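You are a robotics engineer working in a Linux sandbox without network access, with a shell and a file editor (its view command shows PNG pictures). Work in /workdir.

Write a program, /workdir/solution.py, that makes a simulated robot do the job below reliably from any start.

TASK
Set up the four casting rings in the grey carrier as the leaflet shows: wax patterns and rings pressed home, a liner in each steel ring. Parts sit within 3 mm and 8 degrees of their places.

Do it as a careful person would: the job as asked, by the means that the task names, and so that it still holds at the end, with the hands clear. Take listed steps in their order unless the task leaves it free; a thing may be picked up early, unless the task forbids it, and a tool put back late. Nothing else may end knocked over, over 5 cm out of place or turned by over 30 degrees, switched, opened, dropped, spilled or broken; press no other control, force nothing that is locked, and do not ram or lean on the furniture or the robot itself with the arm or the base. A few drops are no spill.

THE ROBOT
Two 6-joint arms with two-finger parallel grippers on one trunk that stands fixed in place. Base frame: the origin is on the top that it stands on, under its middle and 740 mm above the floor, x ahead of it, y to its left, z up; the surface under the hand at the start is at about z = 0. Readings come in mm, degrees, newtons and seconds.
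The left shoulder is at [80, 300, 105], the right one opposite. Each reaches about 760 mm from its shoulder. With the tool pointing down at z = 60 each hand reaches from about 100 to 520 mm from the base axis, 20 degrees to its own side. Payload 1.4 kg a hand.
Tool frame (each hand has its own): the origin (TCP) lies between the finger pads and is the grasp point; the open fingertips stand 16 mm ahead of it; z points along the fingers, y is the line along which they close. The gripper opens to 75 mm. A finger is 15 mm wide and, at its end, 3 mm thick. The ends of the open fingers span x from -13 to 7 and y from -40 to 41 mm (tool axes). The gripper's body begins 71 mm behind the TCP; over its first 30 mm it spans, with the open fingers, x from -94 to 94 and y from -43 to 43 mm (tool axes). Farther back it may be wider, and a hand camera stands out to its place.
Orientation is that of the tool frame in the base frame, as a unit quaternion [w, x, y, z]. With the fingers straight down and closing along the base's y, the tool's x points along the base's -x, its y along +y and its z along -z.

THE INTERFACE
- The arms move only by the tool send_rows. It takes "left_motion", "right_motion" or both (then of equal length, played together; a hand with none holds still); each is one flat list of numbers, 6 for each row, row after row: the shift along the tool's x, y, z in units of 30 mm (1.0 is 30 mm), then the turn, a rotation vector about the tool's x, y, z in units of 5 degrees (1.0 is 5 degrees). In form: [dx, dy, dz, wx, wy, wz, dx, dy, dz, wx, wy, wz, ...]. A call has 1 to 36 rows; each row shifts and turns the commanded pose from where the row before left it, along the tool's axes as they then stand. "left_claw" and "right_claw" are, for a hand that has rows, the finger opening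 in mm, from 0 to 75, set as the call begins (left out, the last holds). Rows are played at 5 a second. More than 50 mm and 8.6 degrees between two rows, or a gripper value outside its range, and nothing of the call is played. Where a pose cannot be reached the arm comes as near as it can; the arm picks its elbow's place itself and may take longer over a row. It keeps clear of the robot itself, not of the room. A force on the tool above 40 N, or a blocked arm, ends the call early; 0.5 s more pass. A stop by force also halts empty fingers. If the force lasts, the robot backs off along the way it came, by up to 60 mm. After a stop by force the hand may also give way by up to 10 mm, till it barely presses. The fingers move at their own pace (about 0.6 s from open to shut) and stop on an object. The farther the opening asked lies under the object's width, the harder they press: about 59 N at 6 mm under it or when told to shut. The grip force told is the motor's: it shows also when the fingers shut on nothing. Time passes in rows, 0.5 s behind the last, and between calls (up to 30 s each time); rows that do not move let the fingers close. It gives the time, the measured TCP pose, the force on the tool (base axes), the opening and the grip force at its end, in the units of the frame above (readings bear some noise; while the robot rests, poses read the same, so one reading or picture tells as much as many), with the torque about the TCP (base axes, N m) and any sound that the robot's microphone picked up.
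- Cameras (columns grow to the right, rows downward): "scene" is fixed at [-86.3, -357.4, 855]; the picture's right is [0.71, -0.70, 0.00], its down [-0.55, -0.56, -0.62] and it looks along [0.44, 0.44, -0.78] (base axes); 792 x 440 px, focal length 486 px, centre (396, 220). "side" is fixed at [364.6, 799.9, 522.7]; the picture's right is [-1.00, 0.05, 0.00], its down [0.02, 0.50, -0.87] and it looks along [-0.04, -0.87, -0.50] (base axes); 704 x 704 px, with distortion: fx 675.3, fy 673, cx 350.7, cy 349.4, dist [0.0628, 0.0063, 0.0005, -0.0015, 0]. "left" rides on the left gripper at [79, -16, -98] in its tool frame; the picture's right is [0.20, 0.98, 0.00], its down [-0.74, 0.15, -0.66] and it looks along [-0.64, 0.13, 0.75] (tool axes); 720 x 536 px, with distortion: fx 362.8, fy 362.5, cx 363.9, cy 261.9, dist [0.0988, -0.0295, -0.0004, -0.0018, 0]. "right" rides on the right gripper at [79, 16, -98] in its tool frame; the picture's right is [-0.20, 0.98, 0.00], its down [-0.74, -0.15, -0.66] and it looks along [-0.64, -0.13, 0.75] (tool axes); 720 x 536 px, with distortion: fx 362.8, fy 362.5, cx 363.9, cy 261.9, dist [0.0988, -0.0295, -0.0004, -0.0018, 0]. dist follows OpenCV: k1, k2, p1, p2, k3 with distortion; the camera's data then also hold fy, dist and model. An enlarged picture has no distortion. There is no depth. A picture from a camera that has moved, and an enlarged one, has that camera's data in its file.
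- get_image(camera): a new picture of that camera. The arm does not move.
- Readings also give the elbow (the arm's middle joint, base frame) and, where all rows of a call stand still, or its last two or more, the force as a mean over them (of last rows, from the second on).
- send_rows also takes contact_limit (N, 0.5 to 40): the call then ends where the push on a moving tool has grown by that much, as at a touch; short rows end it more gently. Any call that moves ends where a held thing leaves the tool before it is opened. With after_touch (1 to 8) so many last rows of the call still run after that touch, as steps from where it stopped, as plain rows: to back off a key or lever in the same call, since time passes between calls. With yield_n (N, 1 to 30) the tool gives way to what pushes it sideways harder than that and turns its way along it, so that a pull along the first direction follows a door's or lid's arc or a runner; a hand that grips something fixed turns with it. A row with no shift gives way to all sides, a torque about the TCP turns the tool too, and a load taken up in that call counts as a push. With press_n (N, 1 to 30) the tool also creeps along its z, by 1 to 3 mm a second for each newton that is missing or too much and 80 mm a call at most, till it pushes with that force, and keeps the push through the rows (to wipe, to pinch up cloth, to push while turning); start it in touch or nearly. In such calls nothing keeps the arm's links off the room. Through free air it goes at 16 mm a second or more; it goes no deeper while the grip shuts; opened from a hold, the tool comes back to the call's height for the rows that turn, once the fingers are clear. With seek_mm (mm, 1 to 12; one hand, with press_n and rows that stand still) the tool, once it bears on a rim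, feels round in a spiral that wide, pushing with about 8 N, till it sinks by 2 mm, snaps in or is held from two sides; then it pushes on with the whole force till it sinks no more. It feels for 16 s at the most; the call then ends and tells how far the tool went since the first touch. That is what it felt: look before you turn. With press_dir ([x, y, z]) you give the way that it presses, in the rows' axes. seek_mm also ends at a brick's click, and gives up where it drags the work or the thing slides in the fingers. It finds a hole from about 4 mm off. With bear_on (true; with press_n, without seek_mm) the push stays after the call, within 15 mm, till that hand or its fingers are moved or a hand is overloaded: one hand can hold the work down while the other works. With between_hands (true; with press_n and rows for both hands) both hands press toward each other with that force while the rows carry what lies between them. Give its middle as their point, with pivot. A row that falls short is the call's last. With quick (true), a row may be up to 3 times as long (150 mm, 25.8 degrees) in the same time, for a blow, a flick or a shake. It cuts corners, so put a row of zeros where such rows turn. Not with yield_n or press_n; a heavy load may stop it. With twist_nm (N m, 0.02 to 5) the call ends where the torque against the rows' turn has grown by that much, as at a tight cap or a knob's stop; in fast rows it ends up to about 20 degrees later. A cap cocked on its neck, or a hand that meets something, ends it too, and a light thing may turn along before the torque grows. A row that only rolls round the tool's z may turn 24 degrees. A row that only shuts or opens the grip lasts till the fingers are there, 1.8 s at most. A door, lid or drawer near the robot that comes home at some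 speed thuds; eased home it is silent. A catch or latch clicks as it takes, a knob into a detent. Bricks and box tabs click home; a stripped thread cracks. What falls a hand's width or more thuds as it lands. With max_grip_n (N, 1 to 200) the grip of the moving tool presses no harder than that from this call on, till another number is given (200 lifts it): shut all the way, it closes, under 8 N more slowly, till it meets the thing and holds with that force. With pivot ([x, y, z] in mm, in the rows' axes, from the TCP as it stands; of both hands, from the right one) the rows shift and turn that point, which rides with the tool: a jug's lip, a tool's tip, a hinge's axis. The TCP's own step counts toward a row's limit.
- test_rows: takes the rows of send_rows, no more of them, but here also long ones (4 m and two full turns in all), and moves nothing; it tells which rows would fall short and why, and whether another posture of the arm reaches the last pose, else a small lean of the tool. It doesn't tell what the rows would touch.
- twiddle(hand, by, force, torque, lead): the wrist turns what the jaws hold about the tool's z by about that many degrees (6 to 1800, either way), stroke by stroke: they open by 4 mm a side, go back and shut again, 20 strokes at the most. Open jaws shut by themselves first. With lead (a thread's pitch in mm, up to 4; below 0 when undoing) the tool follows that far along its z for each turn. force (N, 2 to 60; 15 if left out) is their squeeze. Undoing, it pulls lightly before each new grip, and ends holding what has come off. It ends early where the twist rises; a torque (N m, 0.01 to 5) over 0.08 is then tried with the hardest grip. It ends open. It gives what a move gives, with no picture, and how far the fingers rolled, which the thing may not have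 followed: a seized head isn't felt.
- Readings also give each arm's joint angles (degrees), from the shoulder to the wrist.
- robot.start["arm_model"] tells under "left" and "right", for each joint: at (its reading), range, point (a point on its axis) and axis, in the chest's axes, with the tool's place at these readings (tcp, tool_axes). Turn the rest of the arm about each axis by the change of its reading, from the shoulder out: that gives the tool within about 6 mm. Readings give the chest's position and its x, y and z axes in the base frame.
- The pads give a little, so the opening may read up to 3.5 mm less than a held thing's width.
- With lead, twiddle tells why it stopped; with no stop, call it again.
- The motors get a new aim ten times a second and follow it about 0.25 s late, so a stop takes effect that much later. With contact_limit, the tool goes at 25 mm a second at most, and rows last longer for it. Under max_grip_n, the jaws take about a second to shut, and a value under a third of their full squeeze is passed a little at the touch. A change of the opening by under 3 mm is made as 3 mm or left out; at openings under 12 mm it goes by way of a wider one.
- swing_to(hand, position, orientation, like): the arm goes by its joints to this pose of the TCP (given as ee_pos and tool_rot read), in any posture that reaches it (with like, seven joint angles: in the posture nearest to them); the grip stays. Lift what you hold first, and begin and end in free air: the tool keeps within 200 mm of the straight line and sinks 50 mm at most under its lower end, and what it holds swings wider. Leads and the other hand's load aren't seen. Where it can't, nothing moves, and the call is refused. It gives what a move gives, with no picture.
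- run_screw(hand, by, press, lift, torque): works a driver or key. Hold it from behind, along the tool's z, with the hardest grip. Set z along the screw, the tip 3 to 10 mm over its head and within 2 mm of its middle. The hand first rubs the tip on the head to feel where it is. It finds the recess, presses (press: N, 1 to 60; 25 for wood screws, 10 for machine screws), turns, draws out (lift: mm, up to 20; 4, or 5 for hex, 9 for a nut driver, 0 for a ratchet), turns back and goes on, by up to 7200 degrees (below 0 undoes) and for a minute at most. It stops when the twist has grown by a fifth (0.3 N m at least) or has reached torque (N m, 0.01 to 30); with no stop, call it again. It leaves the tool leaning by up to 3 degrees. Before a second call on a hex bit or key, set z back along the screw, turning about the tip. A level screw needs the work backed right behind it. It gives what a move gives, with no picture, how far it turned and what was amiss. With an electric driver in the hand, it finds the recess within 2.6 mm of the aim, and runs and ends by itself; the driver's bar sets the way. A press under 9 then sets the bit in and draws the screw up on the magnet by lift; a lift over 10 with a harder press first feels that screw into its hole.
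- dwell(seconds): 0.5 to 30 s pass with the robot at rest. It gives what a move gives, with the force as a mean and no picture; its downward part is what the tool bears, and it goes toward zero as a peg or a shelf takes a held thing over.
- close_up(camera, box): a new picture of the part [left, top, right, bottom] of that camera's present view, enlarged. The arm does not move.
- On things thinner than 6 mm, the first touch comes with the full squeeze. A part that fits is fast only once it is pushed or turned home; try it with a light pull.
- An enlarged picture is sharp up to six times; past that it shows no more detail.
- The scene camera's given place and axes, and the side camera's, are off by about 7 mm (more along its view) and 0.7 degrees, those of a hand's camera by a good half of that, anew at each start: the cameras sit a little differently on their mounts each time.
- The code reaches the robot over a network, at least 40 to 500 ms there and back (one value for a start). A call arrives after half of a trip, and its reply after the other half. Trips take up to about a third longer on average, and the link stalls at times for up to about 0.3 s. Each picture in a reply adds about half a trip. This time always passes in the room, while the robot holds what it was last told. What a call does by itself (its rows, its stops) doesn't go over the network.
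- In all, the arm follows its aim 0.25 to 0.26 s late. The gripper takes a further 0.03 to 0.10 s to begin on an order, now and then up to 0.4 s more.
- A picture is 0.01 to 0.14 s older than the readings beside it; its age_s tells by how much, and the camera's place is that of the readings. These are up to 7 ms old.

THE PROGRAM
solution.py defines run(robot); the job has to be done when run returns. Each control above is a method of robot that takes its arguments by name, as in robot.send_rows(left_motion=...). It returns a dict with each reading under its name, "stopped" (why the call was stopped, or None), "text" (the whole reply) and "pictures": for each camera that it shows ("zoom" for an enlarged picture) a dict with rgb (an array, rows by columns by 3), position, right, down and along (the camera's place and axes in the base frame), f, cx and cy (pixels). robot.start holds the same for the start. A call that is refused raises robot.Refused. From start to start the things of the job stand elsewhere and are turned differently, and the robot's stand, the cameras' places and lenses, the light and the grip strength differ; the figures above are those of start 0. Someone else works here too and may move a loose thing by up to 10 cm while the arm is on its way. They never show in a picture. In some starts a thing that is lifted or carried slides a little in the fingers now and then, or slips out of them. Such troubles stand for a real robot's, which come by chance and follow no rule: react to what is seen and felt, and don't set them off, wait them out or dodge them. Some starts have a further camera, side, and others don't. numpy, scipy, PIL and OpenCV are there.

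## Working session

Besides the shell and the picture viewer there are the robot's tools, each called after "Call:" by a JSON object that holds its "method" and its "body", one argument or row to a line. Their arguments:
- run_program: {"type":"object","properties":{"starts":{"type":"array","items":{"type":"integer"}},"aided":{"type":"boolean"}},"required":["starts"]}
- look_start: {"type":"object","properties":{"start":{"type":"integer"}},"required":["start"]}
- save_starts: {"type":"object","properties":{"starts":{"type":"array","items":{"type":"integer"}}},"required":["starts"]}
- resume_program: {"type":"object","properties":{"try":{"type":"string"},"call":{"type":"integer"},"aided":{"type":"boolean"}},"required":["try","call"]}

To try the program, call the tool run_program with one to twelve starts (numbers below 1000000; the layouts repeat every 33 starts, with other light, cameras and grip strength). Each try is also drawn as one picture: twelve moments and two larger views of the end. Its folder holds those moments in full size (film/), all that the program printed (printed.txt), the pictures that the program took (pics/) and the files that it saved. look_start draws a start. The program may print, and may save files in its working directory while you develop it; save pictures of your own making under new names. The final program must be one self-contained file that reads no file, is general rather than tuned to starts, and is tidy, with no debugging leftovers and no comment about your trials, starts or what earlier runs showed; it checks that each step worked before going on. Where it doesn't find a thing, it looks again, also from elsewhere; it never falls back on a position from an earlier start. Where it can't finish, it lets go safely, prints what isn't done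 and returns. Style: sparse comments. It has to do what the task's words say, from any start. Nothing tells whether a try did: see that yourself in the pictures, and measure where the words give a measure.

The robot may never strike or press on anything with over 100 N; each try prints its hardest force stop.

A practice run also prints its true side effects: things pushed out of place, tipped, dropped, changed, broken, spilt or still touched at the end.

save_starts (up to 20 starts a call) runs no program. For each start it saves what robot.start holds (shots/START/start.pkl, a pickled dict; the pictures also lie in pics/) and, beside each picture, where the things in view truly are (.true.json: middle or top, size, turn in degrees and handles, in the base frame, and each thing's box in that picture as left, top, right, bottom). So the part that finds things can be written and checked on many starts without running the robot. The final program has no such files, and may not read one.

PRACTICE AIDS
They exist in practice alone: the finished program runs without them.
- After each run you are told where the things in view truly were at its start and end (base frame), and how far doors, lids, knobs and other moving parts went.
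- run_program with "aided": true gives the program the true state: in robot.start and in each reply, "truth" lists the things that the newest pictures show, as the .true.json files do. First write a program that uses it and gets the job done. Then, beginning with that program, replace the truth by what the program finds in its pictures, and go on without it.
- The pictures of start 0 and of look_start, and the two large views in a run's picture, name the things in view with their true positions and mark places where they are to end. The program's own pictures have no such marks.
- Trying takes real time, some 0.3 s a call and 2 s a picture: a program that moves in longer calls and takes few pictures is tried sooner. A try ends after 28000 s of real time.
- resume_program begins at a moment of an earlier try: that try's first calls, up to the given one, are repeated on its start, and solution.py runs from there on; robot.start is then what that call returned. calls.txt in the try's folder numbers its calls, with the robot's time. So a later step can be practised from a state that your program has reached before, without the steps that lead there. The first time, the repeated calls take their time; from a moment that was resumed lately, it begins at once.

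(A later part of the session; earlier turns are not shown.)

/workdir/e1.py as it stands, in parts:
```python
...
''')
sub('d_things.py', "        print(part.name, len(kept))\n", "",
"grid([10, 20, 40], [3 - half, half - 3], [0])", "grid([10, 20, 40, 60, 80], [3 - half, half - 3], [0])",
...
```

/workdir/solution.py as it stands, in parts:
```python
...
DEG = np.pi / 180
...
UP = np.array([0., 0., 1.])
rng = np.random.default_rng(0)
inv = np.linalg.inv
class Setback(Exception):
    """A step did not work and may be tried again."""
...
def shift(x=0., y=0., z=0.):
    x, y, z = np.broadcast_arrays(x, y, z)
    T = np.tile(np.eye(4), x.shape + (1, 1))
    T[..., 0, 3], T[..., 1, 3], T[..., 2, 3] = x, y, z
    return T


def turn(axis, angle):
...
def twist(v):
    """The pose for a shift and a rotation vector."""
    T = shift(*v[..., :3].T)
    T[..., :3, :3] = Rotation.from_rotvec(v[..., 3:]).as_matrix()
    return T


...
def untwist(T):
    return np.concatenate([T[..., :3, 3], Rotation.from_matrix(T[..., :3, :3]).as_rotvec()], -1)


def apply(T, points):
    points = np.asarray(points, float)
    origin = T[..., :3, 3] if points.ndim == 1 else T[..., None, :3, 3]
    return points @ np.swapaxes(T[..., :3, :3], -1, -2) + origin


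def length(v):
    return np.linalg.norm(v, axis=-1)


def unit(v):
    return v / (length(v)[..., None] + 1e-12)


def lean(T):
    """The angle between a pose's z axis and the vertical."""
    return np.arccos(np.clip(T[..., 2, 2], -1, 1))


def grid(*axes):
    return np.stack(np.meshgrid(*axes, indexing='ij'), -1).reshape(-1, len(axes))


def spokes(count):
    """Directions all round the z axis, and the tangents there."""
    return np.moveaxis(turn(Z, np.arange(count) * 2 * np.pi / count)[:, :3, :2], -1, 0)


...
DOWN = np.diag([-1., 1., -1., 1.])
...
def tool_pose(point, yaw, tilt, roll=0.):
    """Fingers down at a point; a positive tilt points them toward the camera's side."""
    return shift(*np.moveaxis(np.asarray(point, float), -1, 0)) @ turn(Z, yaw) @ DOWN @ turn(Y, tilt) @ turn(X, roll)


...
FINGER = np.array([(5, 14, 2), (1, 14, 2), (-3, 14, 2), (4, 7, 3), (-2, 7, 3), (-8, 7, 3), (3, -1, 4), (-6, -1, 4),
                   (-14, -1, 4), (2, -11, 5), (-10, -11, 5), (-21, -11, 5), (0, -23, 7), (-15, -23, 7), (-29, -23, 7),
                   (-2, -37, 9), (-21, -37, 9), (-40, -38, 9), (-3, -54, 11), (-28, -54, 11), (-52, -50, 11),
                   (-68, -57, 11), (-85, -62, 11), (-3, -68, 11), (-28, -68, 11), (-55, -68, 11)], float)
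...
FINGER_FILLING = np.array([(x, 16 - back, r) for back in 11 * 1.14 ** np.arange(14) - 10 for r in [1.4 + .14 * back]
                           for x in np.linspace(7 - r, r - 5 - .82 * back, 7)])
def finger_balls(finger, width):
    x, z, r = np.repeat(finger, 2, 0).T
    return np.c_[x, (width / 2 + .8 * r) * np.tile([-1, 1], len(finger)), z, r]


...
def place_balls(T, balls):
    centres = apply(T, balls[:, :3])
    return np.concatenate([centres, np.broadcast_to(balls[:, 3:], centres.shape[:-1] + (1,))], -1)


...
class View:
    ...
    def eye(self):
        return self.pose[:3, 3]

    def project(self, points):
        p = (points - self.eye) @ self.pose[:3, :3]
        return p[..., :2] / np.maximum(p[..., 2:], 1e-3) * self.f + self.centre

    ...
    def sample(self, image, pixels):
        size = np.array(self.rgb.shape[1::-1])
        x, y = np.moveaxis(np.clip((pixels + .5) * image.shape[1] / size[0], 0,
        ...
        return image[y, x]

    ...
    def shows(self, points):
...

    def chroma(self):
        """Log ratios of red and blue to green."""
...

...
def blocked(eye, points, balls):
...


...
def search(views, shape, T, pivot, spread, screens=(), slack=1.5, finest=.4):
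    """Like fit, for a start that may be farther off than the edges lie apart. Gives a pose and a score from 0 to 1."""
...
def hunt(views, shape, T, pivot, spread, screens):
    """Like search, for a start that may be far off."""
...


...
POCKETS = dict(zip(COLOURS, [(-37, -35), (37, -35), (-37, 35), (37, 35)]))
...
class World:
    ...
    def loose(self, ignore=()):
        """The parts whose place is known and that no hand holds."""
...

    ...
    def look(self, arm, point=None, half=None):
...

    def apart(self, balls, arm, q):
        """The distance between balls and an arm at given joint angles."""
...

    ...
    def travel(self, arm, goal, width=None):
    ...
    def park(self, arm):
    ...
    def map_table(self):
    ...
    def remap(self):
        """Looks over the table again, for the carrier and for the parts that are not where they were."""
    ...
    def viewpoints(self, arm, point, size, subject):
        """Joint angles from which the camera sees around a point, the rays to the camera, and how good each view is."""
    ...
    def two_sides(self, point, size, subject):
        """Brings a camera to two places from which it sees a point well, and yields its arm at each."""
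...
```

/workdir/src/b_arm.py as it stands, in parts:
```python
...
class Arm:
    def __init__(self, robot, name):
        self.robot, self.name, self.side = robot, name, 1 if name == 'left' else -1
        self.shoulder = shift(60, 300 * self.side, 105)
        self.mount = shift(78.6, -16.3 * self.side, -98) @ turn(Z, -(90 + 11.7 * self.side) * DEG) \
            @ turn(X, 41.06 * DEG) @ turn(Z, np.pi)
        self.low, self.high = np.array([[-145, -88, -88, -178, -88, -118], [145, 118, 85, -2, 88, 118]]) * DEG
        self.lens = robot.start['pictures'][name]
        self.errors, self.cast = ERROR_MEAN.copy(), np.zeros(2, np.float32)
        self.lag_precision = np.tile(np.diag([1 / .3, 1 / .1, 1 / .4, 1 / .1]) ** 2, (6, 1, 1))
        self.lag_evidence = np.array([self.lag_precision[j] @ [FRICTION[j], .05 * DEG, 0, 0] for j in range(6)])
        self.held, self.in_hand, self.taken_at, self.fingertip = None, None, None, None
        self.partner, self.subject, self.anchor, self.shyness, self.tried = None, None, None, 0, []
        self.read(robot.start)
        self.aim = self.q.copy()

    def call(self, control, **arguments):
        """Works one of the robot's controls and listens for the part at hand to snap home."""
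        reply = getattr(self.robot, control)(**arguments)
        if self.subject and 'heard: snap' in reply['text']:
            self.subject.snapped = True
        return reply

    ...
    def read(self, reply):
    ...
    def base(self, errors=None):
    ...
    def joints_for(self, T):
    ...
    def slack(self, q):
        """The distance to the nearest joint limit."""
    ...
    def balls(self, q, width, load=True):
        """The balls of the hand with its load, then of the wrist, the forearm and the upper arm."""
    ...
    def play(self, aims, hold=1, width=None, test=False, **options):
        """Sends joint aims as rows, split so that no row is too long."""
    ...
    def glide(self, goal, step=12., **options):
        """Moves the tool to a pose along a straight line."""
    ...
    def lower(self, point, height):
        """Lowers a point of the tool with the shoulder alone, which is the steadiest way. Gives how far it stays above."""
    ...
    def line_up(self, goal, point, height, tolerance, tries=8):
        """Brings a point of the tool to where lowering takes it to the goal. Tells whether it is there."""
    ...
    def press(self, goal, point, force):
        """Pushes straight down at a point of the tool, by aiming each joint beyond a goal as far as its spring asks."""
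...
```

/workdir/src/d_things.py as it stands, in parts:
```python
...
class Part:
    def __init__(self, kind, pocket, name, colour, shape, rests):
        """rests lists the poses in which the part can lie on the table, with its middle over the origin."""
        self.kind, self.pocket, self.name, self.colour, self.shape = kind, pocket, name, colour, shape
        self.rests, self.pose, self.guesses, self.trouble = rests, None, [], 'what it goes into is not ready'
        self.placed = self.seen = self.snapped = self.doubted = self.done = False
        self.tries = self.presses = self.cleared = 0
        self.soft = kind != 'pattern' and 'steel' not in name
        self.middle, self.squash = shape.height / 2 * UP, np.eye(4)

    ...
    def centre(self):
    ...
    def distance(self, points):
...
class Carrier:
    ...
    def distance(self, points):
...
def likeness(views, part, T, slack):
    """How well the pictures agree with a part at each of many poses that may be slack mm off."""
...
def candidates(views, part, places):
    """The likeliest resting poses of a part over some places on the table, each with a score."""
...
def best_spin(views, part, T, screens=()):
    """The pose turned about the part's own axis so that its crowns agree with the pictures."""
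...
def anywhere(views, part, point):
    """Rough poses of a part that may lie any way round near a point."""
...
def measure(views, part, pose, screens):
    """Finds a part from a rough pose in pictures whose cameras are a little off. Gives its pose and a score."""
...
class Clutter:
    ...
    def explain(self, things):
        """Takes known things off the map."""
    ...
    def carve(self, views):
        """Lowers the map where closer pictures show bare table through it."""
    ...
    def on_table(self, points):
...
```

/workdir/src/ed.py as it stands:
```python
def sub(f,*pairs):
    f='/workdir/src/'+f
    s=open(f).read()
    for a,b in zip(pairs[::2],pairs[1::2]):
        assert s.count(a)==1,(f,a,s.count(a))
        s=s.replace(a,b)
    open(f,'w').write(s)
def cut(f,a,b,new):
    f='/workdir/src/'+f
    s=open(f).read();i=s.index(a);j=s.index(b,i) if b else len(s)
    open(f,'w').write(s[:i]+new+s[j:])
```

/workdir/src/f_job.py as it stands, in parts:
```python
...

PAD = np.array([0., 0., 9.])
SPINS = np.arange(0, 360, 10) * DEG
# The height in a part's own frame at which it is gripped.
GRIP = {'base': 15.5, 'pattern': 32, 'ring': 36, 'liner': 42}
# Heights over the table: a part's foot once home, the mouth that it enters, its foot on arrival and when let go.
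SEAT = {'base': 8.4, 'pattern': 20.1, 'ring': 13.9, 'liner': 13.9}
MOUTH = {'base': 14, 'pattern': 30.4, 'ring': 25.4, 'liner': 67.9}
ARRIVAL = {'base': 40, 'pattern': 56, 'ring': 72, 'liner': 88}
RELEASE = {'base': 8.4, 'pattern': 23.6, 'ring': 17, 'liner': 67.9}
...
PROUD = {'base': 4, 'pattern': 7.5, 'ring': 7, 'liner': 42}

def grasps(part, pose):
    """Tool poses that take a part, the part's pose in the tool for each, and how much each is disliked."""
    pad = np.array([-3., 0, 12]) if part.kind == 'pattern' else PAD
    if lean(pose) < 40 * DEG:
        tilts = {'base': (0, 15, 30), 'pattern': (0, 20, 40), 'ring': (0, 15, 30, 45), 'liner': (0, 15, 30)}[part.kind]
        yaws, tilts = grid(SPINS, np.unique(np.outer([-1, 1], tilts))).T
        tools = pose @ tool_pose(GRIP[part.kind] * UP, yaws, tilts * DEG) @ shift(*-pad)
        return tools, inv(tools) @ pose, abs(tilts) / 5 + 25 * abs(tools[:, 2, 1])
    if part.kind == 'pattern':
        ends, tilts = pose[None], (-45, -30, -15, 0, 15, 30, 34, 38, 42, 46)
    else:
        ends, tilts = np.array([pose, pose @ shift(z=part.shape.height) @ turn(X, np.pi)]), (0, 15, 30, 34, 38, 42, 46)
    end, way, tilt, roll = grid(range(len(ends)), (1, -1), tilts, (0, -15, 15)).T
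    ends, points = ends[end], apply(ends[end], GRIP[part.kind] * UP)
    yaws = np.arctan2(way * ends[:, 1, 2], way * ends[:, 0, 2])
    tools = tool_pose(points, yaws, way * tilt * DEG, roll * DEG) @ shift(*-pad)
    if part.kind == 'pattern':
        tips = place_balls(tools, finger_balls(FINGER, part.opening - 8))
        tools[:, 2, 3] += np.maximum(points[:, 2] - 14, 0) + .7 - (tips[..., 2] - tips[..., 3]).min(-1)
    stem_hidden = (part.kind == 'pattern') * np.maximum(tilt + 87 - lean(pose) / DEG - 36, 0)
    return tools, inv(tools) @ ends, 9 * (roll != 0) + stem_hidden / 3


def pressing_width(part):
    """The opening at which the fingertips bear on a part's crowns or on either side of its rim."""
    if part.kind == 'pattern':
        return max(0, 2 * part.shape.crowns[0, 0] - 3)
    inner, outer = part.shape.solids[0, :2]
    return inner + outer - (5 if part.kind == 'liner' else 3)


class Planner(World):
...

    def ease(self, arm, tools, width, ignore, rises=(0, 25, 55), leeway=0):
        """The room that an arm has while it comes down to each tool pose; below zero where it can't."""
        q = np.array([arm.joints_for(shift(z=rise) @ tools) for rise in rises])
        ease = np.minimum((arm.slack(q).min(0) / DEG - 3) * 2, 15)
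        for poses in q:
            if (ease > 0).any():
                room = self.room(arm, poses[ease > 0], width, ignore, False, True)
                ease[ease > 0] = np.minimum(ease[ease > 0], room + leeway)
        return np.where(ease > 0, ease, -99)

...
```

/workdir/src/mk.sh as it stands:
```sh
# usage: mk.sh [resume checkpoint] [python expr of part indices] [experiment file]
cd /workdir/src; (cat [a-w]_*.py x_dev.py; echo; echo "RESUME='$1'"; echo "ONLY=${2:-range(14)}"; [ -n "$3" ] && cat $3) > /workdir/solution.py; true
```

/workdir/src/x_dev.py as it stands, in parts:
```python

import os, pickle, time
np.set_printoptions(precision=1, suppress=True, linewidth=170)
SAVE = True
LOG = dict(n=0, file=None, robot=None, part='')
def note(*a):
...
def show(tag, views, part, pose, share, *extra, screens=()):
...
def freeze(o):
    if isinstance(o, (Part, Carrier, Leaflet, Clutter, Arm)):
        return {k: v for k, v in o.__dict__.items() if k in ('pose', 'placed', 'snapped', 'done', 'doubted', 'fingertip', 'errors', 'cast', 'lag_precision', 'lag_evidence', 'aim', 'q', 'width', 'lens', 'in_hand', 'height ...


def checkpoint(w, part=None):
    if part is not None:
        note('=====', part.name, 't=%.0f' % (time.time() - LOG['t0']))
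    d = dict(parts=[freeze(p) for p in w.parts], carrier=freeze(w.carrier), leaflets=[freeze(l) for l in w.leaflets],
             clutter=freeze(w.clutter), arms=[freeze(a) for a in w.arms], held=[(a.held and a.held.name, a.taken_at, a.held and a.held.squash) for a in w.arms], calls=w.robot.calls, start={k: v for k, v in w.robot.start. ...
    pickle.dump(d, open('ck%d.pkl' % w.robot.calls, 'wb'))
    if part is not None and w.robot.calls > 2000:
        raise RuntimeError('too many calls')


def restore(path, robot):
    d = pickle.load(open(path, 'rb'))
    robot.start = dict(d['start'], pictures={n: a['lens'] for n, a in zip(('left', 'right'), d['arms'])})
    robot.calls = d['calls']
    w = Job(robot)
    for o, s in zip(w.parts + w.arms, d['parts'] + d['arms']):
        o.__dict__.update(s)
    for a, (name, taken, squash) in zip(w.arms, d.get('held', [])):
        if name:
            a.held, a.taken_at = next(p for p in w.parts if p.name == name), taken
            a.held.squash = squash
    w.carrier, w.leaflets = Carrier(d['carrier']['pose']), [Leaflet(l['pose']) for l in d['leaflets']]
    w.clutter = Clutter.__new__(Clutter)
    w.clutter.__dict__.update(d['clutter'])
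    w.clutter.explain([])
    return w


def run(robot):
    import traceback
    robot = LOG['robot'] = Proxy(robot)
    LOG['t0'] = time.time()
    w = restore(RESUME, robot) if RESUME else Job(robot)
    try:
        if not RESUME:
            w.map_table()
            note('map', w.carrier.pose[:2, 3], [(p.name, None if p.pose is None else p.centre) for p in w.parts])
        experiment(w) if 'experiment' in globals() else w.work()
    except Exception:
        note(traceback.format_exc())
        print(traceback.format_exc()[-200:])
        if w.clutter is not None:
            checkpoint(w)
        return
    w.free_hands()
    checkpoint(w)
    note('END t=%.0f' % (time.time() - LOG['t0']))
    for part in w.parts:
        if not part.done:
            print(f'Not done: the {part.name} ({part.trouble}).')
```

```bash
cd /workdir; cat > /tmp/e2.py <<'EOF'
import sys
sys.path.insert(0,'/workdir/src')
from ed import *
sub('b_arm.py',
"""        self.partner, self.subject, self.anchor, self.shyness, self.tried = None, None, None, 0, []
""","""        self.partner, self.subject, self.anchor, self.shyness = None, None, None, 0
""",
"            self.subject.snapped = True\n", "            self.subject.snapped = self.subject.snaps\n")
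sub('d_things.py',
"""        self.rests, self.pose, self.guesses, self.trouble = rests, None, [], 'what it goes into is not ready'
        self.placed = self.seen = self.snapped = self.doubted = self.done = False
        self.tries = self.presses = self.cleared = 0
        self.soft = kind != 'pattern' and 'steel' not in name
""",
"""        self.rests, self.pose, self.guesses, self.tried = rests, None, [], []
        self.placed = self.snapped = self.doubted = self.done = False
        self.tries = self.presses = self.cleared = 0
        self.trouble = 'an earlier step is not done'
        self.soft, self.snaps = kind != 'pattern' and 'steel' not in name, kind in ('pattern', 'ring')
        self.give = .06 if 'steel' in name else {'base': .2, 'pattern': .65, 'ring': .4, 'liner': .12}[kind]
""")
cut('f_job.py', 'PAD = np', '# Heights over the table',
'''PAD = np.array([0., 0., 9.])
SPINS = np.arange(0, 360, 10) * DEG
INFEASIBLE = -99
# The height in a part's own frame at which it is gripped; a pattern may also be taken by its ball, to move it aside.
GRIP = {'base': 15.5, 'pattern': 32, 'ring': 36, 'liner': 42}
BALL = 18.5
''')
cut('f_job.py', '\n\ndef grasps(', 'def pressing_width',
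'''
Grip = namedtuple('Grip', 'height girth opening')
Plan = namedtuple('Plan', 'worth arm tool hold grip move')


def usual_grip(part, clearance=9):
    return Grip(GRIP[part.kind], 2 * part.shape.radius, min(75, 2 * (part.shape.radius + clearance)))


def grasps(part, pose, grip, floor=0):
    """Tool poses that take a part, the part's pose in the tool for each, and how much each is disliked."""
    by_ball = grip.height == BALL
    pad = np.array([1 if by_ball else -3, 0, 12]) if part.kind == 'pattern' else PAD
    if lean(pose) < 40 * DEG:
        tilts = {'base': (0, 15, 30), 'pattern': (0, 20, 40), 'ring': (0, 15, 30, 45), 'liner': (0, 15, 30)}[part.kind]
        yaws, tilts = grid(SPINS, np.unique(np.outer([-1, 1], tilts))).T
        tools = pose @ tool_pose(grip.height * UP, yaws, tilts * DEG) @ shift(*-pad)
        return tools, inv(tools) @ pose, abs(tilts) / 5 + 25 * abs(tools[:, 2, 1])
    ends, tilts = pose[None], (-45, -30, -15, 0, 15, 30, 34, 38, 42, 46)
    if part.kind in ('ring', 'liner'):
        ends, tilts = np.array([pose, pose @ shift(z=part.shape.height) @ turn(X, np.pi)]), tilts[3:]
    end, way, tilt, roll = grid(range(len(ends)), (1, -1), tilts, (0, -15, 15)).T
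    ends, points = ends[end], apply(ends[end], grip.height * UP)
    yaws = np.arctan2(way * ends[:, 1, 2], way * ends[:, 0, 2])
    tools = tool_pose(points, yaws, way * tilt * DEG, roll * DEG) @ shift(*-pad)
    costs = 9. * (roll != 0)
    if part.kind == 'pattern':
        tips = place_balls(tools, finger_balls(FINGER, grip.opening - 8))
        level = np.maximum(points[:, 2] - (5.7 if by_ball else 14), floor) + .7
        tools[:, 2, 3] += level - (tips[..., 2] - tips[..., 3]).min(-1)
        stem_hidden = np.maximum(tilt + 51 - lean(pose) / DEG, 0)
        costs = 2.2 * costs + (abs(tilt) / 8 if by_ball else stem_hidden / 3)
    return tools, inv(tools) @ ends, costs


''')
cut('f_job.py', '    def ease(', None,
'''    def mouth(self, part):
        return np.r_[self.seat(part)[:2, 3], MOUTH[part.kind]]

    def pocket_mates(self, part):
        return [p for p in self.parts if p.pocket == part.pocket and (p.placed or p is part)]

    def ease(self, arm, tools, width, ignore, least, rises=(0, 25, 55)):
        """The room that an arm has while it comes down to each tool pose, marked down for poses that have failed."""
        q = np.array([arm.joints_for(shift(z=rise) @ tools) for rise in rises])
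        ease = np.minimum((arm.slack(q).min(0) / DEG - 3) * 2, 15)
        ok = ease > max(least, 0)
        for poses in q:
            if ok.any():
                ease[ok] = np.minimum(ease[ok], self.room(arm, poses[ok], width, ignore, False, True))
                ok &= ease > least
        if ok.any():
            for tool in arm.subject.tried[-5:]:
                ease -= 5 * (length(untwist(inv(tool) @ tools) / np.repeat([50, 25 * DEG], 3)) < 1)
        return np.where(ok, ease, INFEASIBLE)

    def fitting_ease(self, arm, part, tools, least=0):
        return self.ease(arm, tools, 2 * part.shape.radius + 10, [part, self.holder(part)], least, (0, 30, 65))

    def fitting(self, arm, part, in_hand, least=0):
        """The best tool pose for setting a held part into its seat, and the room there."""
        tools = shift(*self.seat(part)[:2, 3], RELEASE[part.kind]) @ turn(Z, SPINS) @ inv(in_hand)
        ease = self.fitting_ease(arm, part, tools, least)
        k = (ease - 2 * abs(np.nan_to_num(arm.joints_for(tools)[:, 4]))).argmax()
        return tools[k], ease[k]

    def pressing(self, part):
        """The arm, the tool pose and the point of the tool for pressing on a part in its seat."""
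        yaws, tilts = grid(SPINS, [0, -12, 12, -25, 25]).T
        tips = np.c_[1 - 4.5 * np.sign(tilts), 0 * tilts, 16 + 0 * tilts]
        tools = tool_pose(apply(self.seat(part), part.shape.height * UP), yaws, tilts * DEG) @ shift(*-tips.T)
        ease = np.array([self.ease(arm, tools, pressing_width(part), self.pocket_mates(part), 0, (-5, 30)) for arm in self.arms])
        if ease.max() == INFEASIBLE:
            raise Setback('no room to press on it')
        worth = ease - abs(tilts) / 3 - [length(np.nan_to_num(arm.joints_for(tools)) * [1, 0, 0, 0, 0, 2]) for arm in self.arms]
        if part.kind == 'pattern':
            crowns = part.shape.crowns @ part.pose[:3, :3].T
            for side in (-1, 1):
                fingertips = side * part.shape.crowns[0, 0] * tools[:, None, :2, 1]
                worth -= 2 * length(fingertips - (crowns - crowns.mean(0))[:, :2]).min(-1)
        side, k = np.unravel_index(worth.argmax(), worth.shape)
        return self.arms[side], tools[k], tips[k]

    def taking_ease(self, arm, part, tools, grip, least):
        """Like ease, for fingers that must also have nothing else between them as they shut."""
        ease = self.ease(arm, tools, grip.opening, [] if grip.height == BALL else [part], least)
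        ok = ease > INFEASIBLE
        ease[ok] = np.where(self.ease(arm, tools[ok], grip.girth, [part], least - 1, [0]) > INFEASIBLE, ease[ok], INFEASIBLE)
        return ease

    def direct_plan(self, part, pose, grip, known, floor=0, most=np.inf):
        """The best way of taking a part from a pose straight to its seat."""
        tools, holds, costs = grasps(part, pose, grip, floor)
        plans = []
        for arm in self.arms:
            ease = np.full(len(tools), float(INFEASIBLE))
            for k in np.flatnonzero((costs < most) & (holds[:, 2, 2] < -.45)):
                key = arm.name, *np.round(holds[k, :3, 2] * 20), np.round(inv(holds[k])[2, 3])
                if key not in known:
                    known[key] = self.fitting(arm, part, holds[k], 2.5)[1]
                ease[k] = known[key]
            ok = ease > INFEASIBLE
            ease[ok] = np.minimum(ease[ok], self.taking_ease(arm, part, tools[ok], grip, 2.5))
            plans += [Plan(ease[k] - costs[k] + 5, arm, tools[k], holds[k], grip, None) for k in np.flatnonzero(ease > INFEASIBLE)]
        return max(plans, key=lambda plan: plan.worth, default=Plan(INFEASIBLE, *[None] * 5))

    def plan_with(self, part, grip, aside, leeway):
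        """The best plan for a grip. It may be only a move on the table, to where the part can be taken better."""
        over_carrier = self.carrier.distance(apply(part.pose, [grip.height * UP]) * [1, 1, 0])[0] < 0
        floor, known = 14 * over_carrier, {}
        best = self.direct_plan(part, part.pose, grip, known, floor, 0 if aside or grip.height == BALL else np.inf)
        if best.worth < 14:
            tools, holds, costs = grasps(part, part.pose, grip, floor)
            takes = [(arm, self.taking_ease(arm, part, tools, grip, 1 - leeway) - costs - 15) for arm in self.arms]
            for move in self.free_moves(part):
                if best.worth > max(worth.max() for _, worth in takes) + 14:
                    break
                after = max(self.direct_plan(part, move @ part.pose, usual_grip(part), known, most=8).worth - 5, -12)
                for arm, worth in takes:
                    k = np.flatnonzero(worth + after > best.worth)
                    both = np.minimum(worth[k], self.ease(arm, move @ tools[k], grip.opening, [part], 1) - costs[k] - 15)
                    for j, value in zip(k, both + after):
                        if value > best.worth:
                            best = Plan(value, arm, tools[j], holds[j], grip, move)
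        return best

    def plan(self, part, aside, leeway):
        """How to take a part, or None. With leeway the fingers may brush against things."""
        grips = [usual_grip(part), usual_grip(part, 4.5)]
        if part.kind == 'pattern' and lean(part.pose) > 40 * DEG:
            flat = abs(lean(part.pose) - lean(part.rests[0])) < 15 * DEG and part.underside < 4
            grips.insert(2 if flat else 0, Grip(BALL, 8, 17))
        for grip in grips:
            plan = self.plan_with(part, grip, aside, leeway)
            if plan.arm:
                note('plan', part.name, 'worth %.1f' % plan.worth, plan.arm.name, 'tilt %.0f' % (lean(plan.tool @ DOWN) / DEG), 'roll %.0f' % (np.arcsin(plan.tool[2, 1]) / DEG), plan.move is not None, grip, leeway)
                return plan
        return None

    def free_moves(self, part):
        """Moves without tilt that bring a part to a free place on the table."""
        places = np.c_[rng.uniform([170, -200], [440, 330], (3000, 2)), np.zeros(3000)]
        places[:, 1] += max(0, self.carrier.pose[1, 3] - 200)
        things = [self.carrier, self.clutter] + self.leaflets + self.loose([part])
        room = np.min([thing.distance(places + z * UP) for thing in things for z in (10, 30)], 0)
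        places = places[(room > part.shape.radius + 28) & self.clutter.on_table(places)][:240]
        moves = shift(*places.T) @ turn(Z, rng.uniform(0, 2 * np.pi, len(places))) @ shift(*-part.centre[:2])
        return moves @ shift(z=np.clip(part.underside, 0, 2) - part.underside)


# ---------------------------------------------------------------- the job

class Job(Planner):
    def leads(self, part):
        """Yields poses near which a loose part may be: as known, as a new look over the table gives, then in the pockets."""
        for again in (False, True):
            if again:
                part.pose = None
                self.remap()
            if part.pose is not None:
                yield part.pose
            while part.guesses:
                yield part.guesses.pop(0)
        for pocket in sorted(POCKETS, key=lambda pocket: pocket != part.pocket):
            yield self.carrier.pose @ shift(*POCKETS[pocket], SEAT[part.kind])

    def inspect(self, part):
        """Looks from two sides for a part, at its pose and around it. Gives a score, the likeliest pose and the pictures."""
        point, others = part.centre, self.loose([part])
        views = [self.look(arm, point, 60 if part.kind == 'pattern' else 80) for arm in self.two_sides(point, 22, [part])]
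        self.clutter.carve(views)
        pose, score = measure(views, part, part.pose, others + [self.carrier])
        show('inspect', views, part, pose, score, apply(pose, part.middle), lean(pose) / DEG)
        found = [(score, pose, views)]
        if score < .55:
            resting = candidates(views, part, point * [1, 1, 0] + grid(*[np.arange(-60, 61, 3.)] * 2, [0]))
            starts = [(.04, T) for _, T in sorted(resting, key=lambda pair: -pair[0])[:2]]
            for doubt, pose in starts + [(.04 if part.kind == 'pattern' else .1, T) for T in anywhere(views, part, point)]:
                for _ in range(2):
                    part.pose, score = pose, score = measure(views, part, pose, others + [self.carrier])
                show('around', views, part, pose, score, doubt, part.centre, lean(pose) / DEG, part.underside)
                if part.underside > -4 and all(p.placed or p.distance(part.centre[None])[0] > -2 for p in others):
                    found.append((score - doubt, pose, views))
        return max(found, key=lambda entry: entry[0])

    def locate(self, part):
        """Finds and measures a loose part and its close neighbours. The more often it has failed, the longer it looks."""
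        score, pose, views = 0, None, None
        for part.pose in self.leads(part):
            try:
                score, pose, views = max((score, pose, views), self.inspect(part), key=lambda entry: entry[0])
            except Setback as reason:
                note('cannot inspect', reason)
            if score > min(.45 + .04 * part.tries, .62):
                break
        if score < .42:
            part.pose, part.tries = None, part.tries + 1
            raise Setback('it was not found')
        part.pose, part.guesses = pose, part.guesses if score < .62 else []
        part.placed = part.doubted = self.stands(part)
        if abs(part.underside) < 4:
            part.pose = shift(z=-part.underside) @ pose
        self.clutter.explain([part])
        for other in self.loose([part]):
            near = [T for T in [other.pose] + other.guesses if length(apply(T, other.middle) - part.centre) < 50]
            if near and not other.placed:
                pose, score = measure(views, other, near[0], self.loose([other]))
                show('neighbour', views, other, pose, score, apply(pose, other.middle), lean(pose) / DEG)
                other.pose = pose if score > .45 else other.pose

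    def pick(self, part, plan):
        arm, grip = plan.arm, plan.grip
        part.pose, part.snapped, part.presses = plan.tool @ plan.hold, False, 0
        arm.subject.tried.append(plan.tool)
        self.park(arm.partner)
        self.travel(arm, arm.joints_for(shift(z=55) @ plan.tool), grip.opening)
        view = self.look(arm, part.centre, 32 if part.kind == 'pattern' else 52)
        pose, score = search([view], part.shape, part.pose, shift(*part.centre), [2, 2, .7, .01, .01, .03],
                             self.loose([part]), 2.)
        show('pregrasp', [view], part, pose, score)
        if score < .36:
            raise Setback('it has moved')
        tool = shift(*(apply(pose, part.middle) - part.centre) * [1, 1, part.kind != 'pattern']) @ plan.tool
        part.pose = pose
        ok = arm.line_up(tool, PAD, 7, 1.)
        rest = arm.lower(PAD, apply(tool, PAD)[2])
        note('grasp miss', ok, untwist(inv(tool) @ arm.tool) * [1, 1, 1, 57, 57, 57], rest)
        if rest > 5:
            raise Setback('the fingers met something')
        arm.grip(0, 2 if part.soft else 14 if part.kind == 'pattern' else 30)
        arm.play([arm.aim], hold=2)
        note('width', arm.width, grip.girth)
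        if not (1 - part.give) * grip.girth < arm.width < grip.girth + 2.5:
            raise Setback('the grip missed it')
        arm.held, arm.in_hand, arm.taken_at = part, inv(arm.tool) @ part.pose, arm.tool
        arm.in_hand[1, 3] -= apply(arm.in_hand, grip.height * UP)[1]
        arm.rise(55)
        if part.kind != 'pattern':
            view = self.look(arm, apply(arm.tool @ arm.in_hand, part.middle), 45)
            self.in_fingers(arm, [view], arm.tool, np.array([2, 1, 2, .03, .06, .03]))

    def in_fingers(self, arm, views, tool, spread):
        """Measures the held part, which may have slid in the fingers."""
        part = arm.held
        if part.soft:
            across = np.r_[arm.in_hand[1, :2], 0, 0]
            part.squash = np.eye(4) - np.outer(across, across) * max(0, 1 - (arm.width + 1.3) / 2 / part.shape.radius)
        start, pivot = tool @ arm.in_hand @ part.squash, tool @ shift(*apply(arm.in_hand, GRIP[part.kind] * UP))
        pose, score = search(views, part.shape, start, pivot, spread, self.loose(), 1.3)
        if score < .68:
            slid = search(views, part.shape, start, pivot, np.maximum(spread, [4, 1, 4, .04, .14, .04]), self.loose(), 2.5)
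            pose, score = slid if slid[1] > score + .05 else (pose, score)
        if score < .4:
            swung = hunt(views, part.shape, start, pivot, [6, 2, 6, .08, .3, .08], self.loose())
            pose, score = swung if swung[1] > score + .1 else (pose, score)
        pose = pose @ inv(part.squash)
        show('held', views, part, pose, score, untwist(inv(pivot) @ pose @ inv(arm.in_hand) @ inv(tool) @ pivot) * [1, 1, 1, 57, 57, 57], screens=self.loose())
        if score < .3:
            raise Setback('it cannot be made out in the fingers')
        arm.in_hand, part.pose = inv(tool) @ pose, pose

    def anchored(self, arm, part, height):
        """A picture of a part's place, its camera set right by the thing that the part goes into.

        Where that is not clearly seen, the last correction from close by serves; without one it gives None.
        """
        holder, mouth = self.holder(part), self.mouth(part)
        view = self.look(arm, mouth + height * UP, 62 if part.kind == 'base' else 48)
        screens, tilt = self.loose([holder]) + [self.carrier] * (part.kind != 'base'), .003 if part.kind == 'base' else .015
        if arm.held or arm.partner.held:
            screens.append(part)
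        near = arm.anchor is not None and length(arm.anchor.eye - view.eye) < 50
        view.offset, found = arm.anchor.offset if near else np.zeros(3), []
        before = shift(*view.offset)
        for doubt in (.4, 1, 3)[not near:]:
            spread = np.array([2, 2, 2, tilt, tilt, .005]) * doubt
            pose, score = search([view], holder.shape, before @ holder.pose, before @ shift(*mouth), spread, screens, 1 + .5 * doubt)
            found.append((score - .04 * doubt, score, pose))
            if score > .65:
                break
        _, score, pose = max(found, key=lambda entry: entry[0])
        view.sure = score > .38
        if view.sure:
            view.offset = apply(pose @ inv(holder.pose), mouth) - mouth
        show('anchor', [view], holder, pose, score, view.offset, screens=screens)
        view.pose = shift(*-view.offset) @ view.pose
        arm.anchor = view if view.sure or near else None
        return arm.anchor

    def trusted(self, views, part):
        """The anchored pictures. If none shows the thing that a part goes into, that is to be looked for again."""
        views, holder = [view for view in views if view], self.holder(part)
        if not any(view.sure for view in views):
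            self.in_doubt = True
            if holder is not self.carrier:
                holder.done, holder.doubted = False, True
            raise Setback('its place is not where it was')
        return views

    def call_witness(self, arm, part, tool):
        """Brings the other hand's camera to where it sees from the side how a part is set in. Gives its arm, or None."""
        other, mouth = arm.partner, self.mouth(part)
        hover = shift(z=mouth[2] - RELEASE[part.kind] + 5) @ tool
        try:
            q, eyes, worth = self.viewpoints(other, mouth, 14, self.pocket_mates(part))
            rays = unit(mouth - eyes)
            worth += length(np.cross(rays, unit(mouth - (hover @ arm.mount)[:3, 3]))) - 1.5 * abs(rays[:, 2] + .55)
            hand = np.vstack([place_balls(hover, finger_balls(FINGER_FILLING, arm.width)),
                              arm.balls(arm.joints_for(hover), arm.width, load=False)]) + [0, 0, 0, 2]
            foot = mouth + grid([-.8, 0, .8], [-.8, 0, .8], [0, 1]) * [part.shape.radius, part.shape.radius, 22]
            worth -= [2 * blocked(eye, foot, hand).mean() for eye in eyes]
            for rise in (0, 35, 65):
                gap = self.apart(other.balls(q, 0), arm, arm.joints_for(shift(z=rise) @ tool))
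                worth[~(gap > 35 + arm.shyness)] = INFEASIBLE
            if worth.max() > INFEASIBLE:
                self.travel(other, q[worth.argmax()], 0)
                note('witness', eyes[worth.argmax()] - mouth, worth.max())
                return other
        except Setback:
            pass
        return None

    def sight(self, arm, witness, height=5, spread=(1.2, 1, 1.2, .02, .03, .02)):
        """Measures the held part against its place. Gives the shift from the pictures to the arm's reckoning."""
        part = arm.held
        part.pose = arm.tool @ arm.in_hand
        views = self.trusted([self.anchored(each, part, height) for each in (arm, witness) if each], part)
        if views[0].arm is not arm:
            raise Setback('the hand does not see its place')
        self.in_fingers(arm, views, shift(*-views[0].offset) @ arm.tool, spread)
        return views[0].offset

    def upright(self, arm, place):
        """The tool pose nearest to the present one that holds the part upright at a place."""
        axis = (arm.tool @ arm.in_hand)[:3, 2]
        tool = twist(np.r_[0, 0, 0, unit(np.cross(axis, UP)) * np.arccos(min(axis[2], 1))]) @ arm.tool
        return shift(*place - (tool @ arm.in_hand)[:3, 3]) @ tool

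    def hold_over(self, arm, witness, place, height):
        """Lines the held part up at a height over a place, by what the cameras see."""
        tolerance = .7 if arm.held.snaps else .45
        for _ in range(5):
            offset = self.sight(arm, witness)
            foot, goal = arm.in_hand[:3, 3], self.upright(arm, place + offset)
            note('off hover', untwist(inv(arm.hover(goal, foot, height) @ arm.in_hand) @ arm.tool @ arm.in_hand) * [1, 1, 1, 57, 57, 57])
            if arm.line_up(goal, foot, height, tolerance + .15, tries=0) and lean(arm.held.pose) < 3 * DEG:
                break
            arm.line_up(goal, foot, height, tolerance)
        return offset

    def enter(self, arm, witness):
        """Lowers the held part into its place as far as it may be let go, a liner only to the mouth."""
        part = arm.held
        mouth, bias = self.mouth(part), np.zeros(3)
        # The foot comes down along an arc, which crosses the axis at the first of these depths and ends at the second.
        crossing, depth = {'base': (0, 5), 'pattern': (2.5, 6.8), 'ring': (1.5, 4), 'liner': (0, 0)}[part.kind]
        for attempt in range(6):
            offset = self.hold_over(arm, witness, mouth + bias - crossing * UP, crossing + (3 if part.kind == 'liner' else 4.5))
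            rest = arm.lower(arm.in_hand[:3, 3], mouth[2] + offset[2] - depth)
            note('lowered', rest, apply(arm.tool, arm.in_hand[:3, 3]) - offset - mouth)
            offset = self.sight(arm, witness)
            miss = part.pose[:3, 3] - mouth
            note('seen at', miss, lean(part.pose) / DEG)
            if part.snapped or miss[2] < 2.5 - depth and length(miss[:2]) < (.7 + .08 * attempt if part.kind == 'liner' else 3.5):
                if part.kind == 'ring' and not part.snapped:
                    arm.glide(self.upright(arm, offset + [*mouth[:2], RELEASE['ring']]), step=6)
                    part.pose = shift(*-offset) @ arm.tool @ arm.in_hand
                return
            if part.kind == 'liner':
                bias[:2] = np.clip(bias - .6 * miss, -1.2, 1.2)[:2]
            arm.rise(max(mouth[2] + 5 - part.pose[2, 3], 4))
        raise Setback('it does not go in')

    def insert(self, arm):
        part = arm.held
        x, y = self.seat(part)[:2, 3]
        for _ in range(3):
            tool, ease = self.fitting(arm, part, arm.in_hand)
            note('fitting', ease, 'tilt %.0f' % (lean(tool @ DOWN) / DEG))
            if ease == INFEASIBLE:
                raise Setback('no room for the hand')
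            self.park(arm.partner)
            self.travel(arm, arm.joints_for(shift(z=ARRIVAL[part.kind] - RELEASE[part.kind]) @ tool))
            witness = self.call_witness(arm, part, tool) if part.kind != 'base' else None
            part.tried.append(tool)
            offset = self.sight(arm, witness, 22, (2, 1, 2, .06, .06, .06))
            if self.fitting_ease(arm, part, self.upright(arm, [x, y, RELEASE[part.kind]])[None], -1) > INFEASIBLE:
                break
        if part.kind == 'ring':
            arm.glide(self.upright(arm, offset + [x, y, ARRIVAL['ring'] - 8]))
        arm.glide(arm.hover(self.upright(arm, offset + self.mouth(part)), arm.in_hand[:3, 3], 6))
        self.enter(arm, witness)
        part.placed, part.doubted, part.tried = True, False, part.tried if part.tries else []
        self.let_go(arm)

    def let_go(self, arm):
        width = arm.width
        if arm.held:
            width = 2 * arm.held.shape.radius if arm.held.soft else width
            arm.held.squash, arm.held = np.eye(4), None
        arm.grip(min(75, width + 13), 200)
        arm.rise(60)

    def set_down(self, arm, tool):
        """Lays the held part on the table."""
        part = arm.held
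        self.travel(arm, arm.joints_for(shift(z=55) @ tool))
        arm.glide(shift(z=5) @ tool)
        note('set down', arm.lower(PAD, apply(tool, PAD)[2]))
        part.pose = shift(z=tool[2, 3] - arm.tool[2, 3]) @ arm.tool @ arm.in_hand
        self.let_go(arm)

    def is_lined(self, views, liner):
        """Whether a steel ring is dull inside. A bare one mirrors the colour of its base."""
        seat = self.seat(liner)
        wall = apply(seat, ((liner.shape.radius - 1.5) * spokes(24)[0] + np.arange(20, 47, 3)[:, None, None] * UP).reshape(-1, 3))
        samples = []
        for view in views:
            top = wall + (view.eye - wall) * (MOUTH['liner'] - wall[:, 2:]) / (view.eye[2] - wall[:, 2:])
            seen = view.shows(wall) & (length((top - seat[:3, 3])[:, :2]) < liner.shape.radius - 2.5)
            samples += list(view.sample(view.chroma(), view.project(wall[seen])) - view.arm.cast)
        note('lined', len(samples), np.median(samples, 0) if samples else None)
        return len(samples) > 10 and length(np.median(samples, 0)) < .4

    def askew(self, views, part):
        """The likeliest pose of a part that leans on the rim of what it goes into."""
        heading, tilt, depth = grid(SPINS, np.arange(0, 56, 4) * DEG, np.arange(0, 25, 4)).T
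        r = 2 if part.kind == 'pattern' else part.shape.radius
        poses = shift(*self.mouth(part)) @ turn(Z, heading) @ shift(r + 1) @ turn(Y, tilt) @ shift(-r, 0, -depth)
        poses = poses[depth * np.cos(tilt) < MOUTH[part.kind] - SEAT[part.kind] + 1]
        return best_spin(views, part, poses[likeness(views, part, poses, 2.5).argmax()])

    def stands(self, part):
        """Whether a part stands in its place, so that a push from above would take it home."""
        miss = part.pose[:3, 3] - self.seat(part)[:3, 3]
        return length(miss[:2]) < 3 and miss[2] < PROUD[part.kind] and lean(part.pose) < (15 if part.kind == 'pattern' else 9) * DEG

    def review(self, views, part):
        """Measures a part that was put in its place. Tells whether it stands there."""
        seat, screens = self.seat(part), self.loose([part]) + [self.carrier]
        pivot = shift(*self.mouth(part) - 4 * UP)
        narrow = np.array([.7, .7, 1.5, .09, .09, .15] if part.kind == 'pattern' else [.7, .7, 1.5, .04, .04, .001])
        wide = np.maximum(narrow * 2, [2, 2, 4, .1, .1, 0])
        starts = [best_spin(views, part, seat, screens), shift(z=seat[2, 3] + 1 - part.pose[2, 3]) @ part.pose]
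        if part.kind == 'liner':
            starts = [seat] if self.is_lined(views, part) else []
        found = [search(views, part.shape, start, pivot, narrow, screens, 1.3) for start in starts]
        if part.kind == 'liner' or max(score for _, score in found) < .62:
            pose, score = hunt(views, part.shape, self.askew(views, part), pivot, wide, screens)
            found.append((pose, score - .03))
        pose, score = max(found, key=lambda pair: pair[1])
        show('review', views, part, pose, score, pose[:3, 3] - seat[:3, 3], lean(pose) / DEG, np.array([f[1] for f in found]) * 100, screens=screens)
        if score > .4:
            part.pose = pose
        return score > .4 and self.stands(part)

    def examine(self, part):
        """Looks at a part's place from two sides. A part that is not in it counts as loose again."""
        sides = self.two_sides(self.mouth(part), 20, self.pocket_mates(part))
        views = self.trusted([self.anchored(arm, part, 12) for arm in sides], part)
        if not any(self.review(views, part) for _ in range(2)):
            part.placed = False
            raise Setback('it does not stand in its place')

    def is_home(self, part, tolerance=1.):
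        above, straight = part.pose[2, 3] - SEAT[part.kind], lean(part.pose) < 3.5 * DEG * tolerance
        if part.snaps:
            return part.snapped or part.presses > 2 and straight and above < .7
        return straight and above < 2.2 * tolerance

    def come_over(self, part):
        """Brings a hand over a part in its place, ready to press on it."""
        arm, tool, tip = self.pressing(part)
        self.park(arm.partner)
        self.travel(arm, arm.joints_for(shift(z=18 + part.pose[2, 3] - SEAT[part.kind]) @ tool), pressing_width(part))
        return arm, tool, tip, self.anchored(arm, part, 12)

    def press_home(self, part):
        """Presses on a part with the fingertips, harder each time until it is heard to snap in."""
        arm, tool, tip, view = self.come_over(part)
        part.tried.append(tool)
        if not view:
            raise Setback('its place cannot be seen from above')
        top, centred = part.shape.height * UP, shift(*view.offset) @ tool
        goal = shift(*apply(part.pose, top) - apply(self.seat(part), top)) @ centred
        arm.line_up(goal, tip, 4, .6)
        note('touch', arm.lower(tip, apply(goal, tip)[2] + .5), apply(arm.tool, tip) - apply(goal, tip))
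        for force in (9, 17, 25, 33) if part.snaps else (4 if part.kind == 'liner' else 10,):
            sunk = min(apply(arm.tool, tip)[2] - apply(centred, tip)[2], 1)
            if sunk < -4 or part.snapped:
                break
            arm.press(shift(z=(sunk - 1.5) * part.snaps) @ centred, tip, force)
        part.presses += 1
        arm.glide(shift(z=18) @ goal)
        arm.rise(30)

    def secure(self, part):
        """Checks a part in its place, and presses on it unless it is home."""
        doubted, part.doubted = part.doubted, True
        if not part.snapped:
            view = None if doubted else self.come_over(part)[3]
            if not (view and self.review([view], part) and (part.snaps or self.is_home(part, .8))):
                self.examine(part)
        if not self.is_home(part):
            self.press_home(part)
            if not part.snapped:
                self.examine(part)
            if not self.is_home(part):
                raise Setback('it did not go home')
        part.pose = self.seat(part) @ turn(Z, np.arctan2(part.pose[1, 0], part.pose[0, 0]))
        part.done, part.doubted = True, False

    def carry(self, part, aside=False):
        """Takes a part to its place, or to a free spot from where it can be taken better."""
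        self.locate(part)
        if part.placed:
            return
        plan = self.plan(part, aside, 0)
        neighbours = [p for p in self.loose([part]) if not p.placed and length(p.centre - part.centre) < 110]
        if not plan and neighbours and not aside and part.cleared < 3:
            part.cleared += 1
            return self.carry(min(neighbours, key=lambda p: length(p.centre - part.centre)), True)
        plan = plan or self.plan(part, aside, 4) or self.plan(part, aside, 9)
        if not plan:
            raise Setback('no way to take it')
        self.pick(part, plan)
        if plan.move is None:
            self.insert(plan.arm)
        else:
            self.set_down(plan.arm, plan.move @ plan.arm.taken_at)

    def install(self, part):
        for arm in self.arms:
            arm.subject = part
        if self.in_doubt:
            self.remap()
            self.in_doubt = False
        for _ in range(3):
            if not part.placed:
                self.carry(part)
        if not part.placed:
            raise Setback('it cannot be taken the right way')
        self.secure(part)
        for arm in self.arms:
            arm.shyness = 0

    def put_back(self, arm):
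        """Lays the held part on the table, by choice where it was taken."""
        part = arm.held
        arm.rise(np.clip(80 - (arm.tool @ arm.in_hand)[2, 3], 5, 70))
        part.pose = arm.taken_at @ arm.in_hand
        tools = np.vstack([[shift(z=max(0, -part.underside))], self.free_moves(part)]) @ arm.taken_at
        worth = self.ease(arm, tools, arm.width + 13, [part], -3) + rng.uniform(0, 2, len(tools))
        worth[0] += 8 if part.underside < 4 else -20
        arm.subject.tried.append(tools[worth.argmax()])
        self.set_down(arm, tools[worth.argmax()])

    def free_hands(self):
        """Puts down what a hand holds and lifts the hands clear."""
        for _ in range(4):
            for arm in sorted(self.arms, key=lambda arm: bool(arm.held)):
                try:
                    if arm.held and arm.width < 1:
                        part, arm.held = arm.held, None
                        part.pose, part.squash = shift(*arm.tool[:2, 3]) @ part.rests[0], np.eye(4)
                    if arm.held:
                        self.put_back(arm)
                    elif arm.tool[2, 3] < 75:
                        self.let_go(arm)
                    self.park(arm)
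                except (Setback, self.robot.Refused) as reason:
                    note('free hands', arm.name, reason)

    def next_part(self):
        """The next part by the leaflet. One that keeps failing waits for the others of its step."""
        due = [part for k, part in enumerate(self.parts) if not part.done and part.tries < 7
               and all(p.done for p in self.parts[:k] if p.pocket == part.pocket)]
        return min(due, key=lambda part: (list(SEAT).index(part.kind), part.tries // 2), default=None)

    def work(self):
        for part in iter(self.next_part, None):
            try:
                checkpoint(self, part)
                self.install(part)
            except (Setback, self.robot.Refused) as reason:
                note('SETBACK', part.name, reason)
                part.trouble, part.tries = str(reason), part.tries + 1
                self.free_hands()
            if any(arm.held for arm in self.arms):
                raise Setback('a part cannot be put down')


def run(robot):
    job = Job(robot)
    try:
        job.map_table()
        job.work()
    except (Setback, robot.Refused) as reason:
        print('Stopped early:', reason)
    job.free_hands()
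    for part in job.parts:
        if not part.done:
            print(f'Not done: the {part.name} ({part.trouble}).')
''')
sub('x_dev.py', "('pose', 'placed',", "('guesses', 'tries', 'presses', 'tried', 'cleared', 'pose', 'placed',",
"""        note('=====', part.name, 't=%.0f' % (time.time() - LOG['t0']))""",
"""        note('=====', part.name, 't=%.0f cpu=%.0f rss=%d' % (time.time() - LOG['t0'], time.process_time(), resource.getrusage(0).ru_maxrss // 1024))""",
"import os, pickle, time\n", "import os, pickle, time, resource\ncv2.setNumThreads(1)\n",
"""    w.clutter.explain([])
    return w""","""    w.clutter.explain([])
    for a in w.arms:
        a.subject = a.held or w.next_part() or w.parts[0]
    return w""",
"""            note('map', w.carrier.pose[:2, 3], [(p.name, None if p.pose is None else p.centre) for p in w.parts])
""","""            note('map', w.carrier.pose[:2, 3])
""")
EOF
python3 /tmp/e2.py && sh src/mk.sh "" && python3 -c "
import ast;ast.parse(open('solution.py').read())" && python3 -m pyflakes solution.py 2>&1 | head
```

```text
python3.13: No module named pyflakes
```

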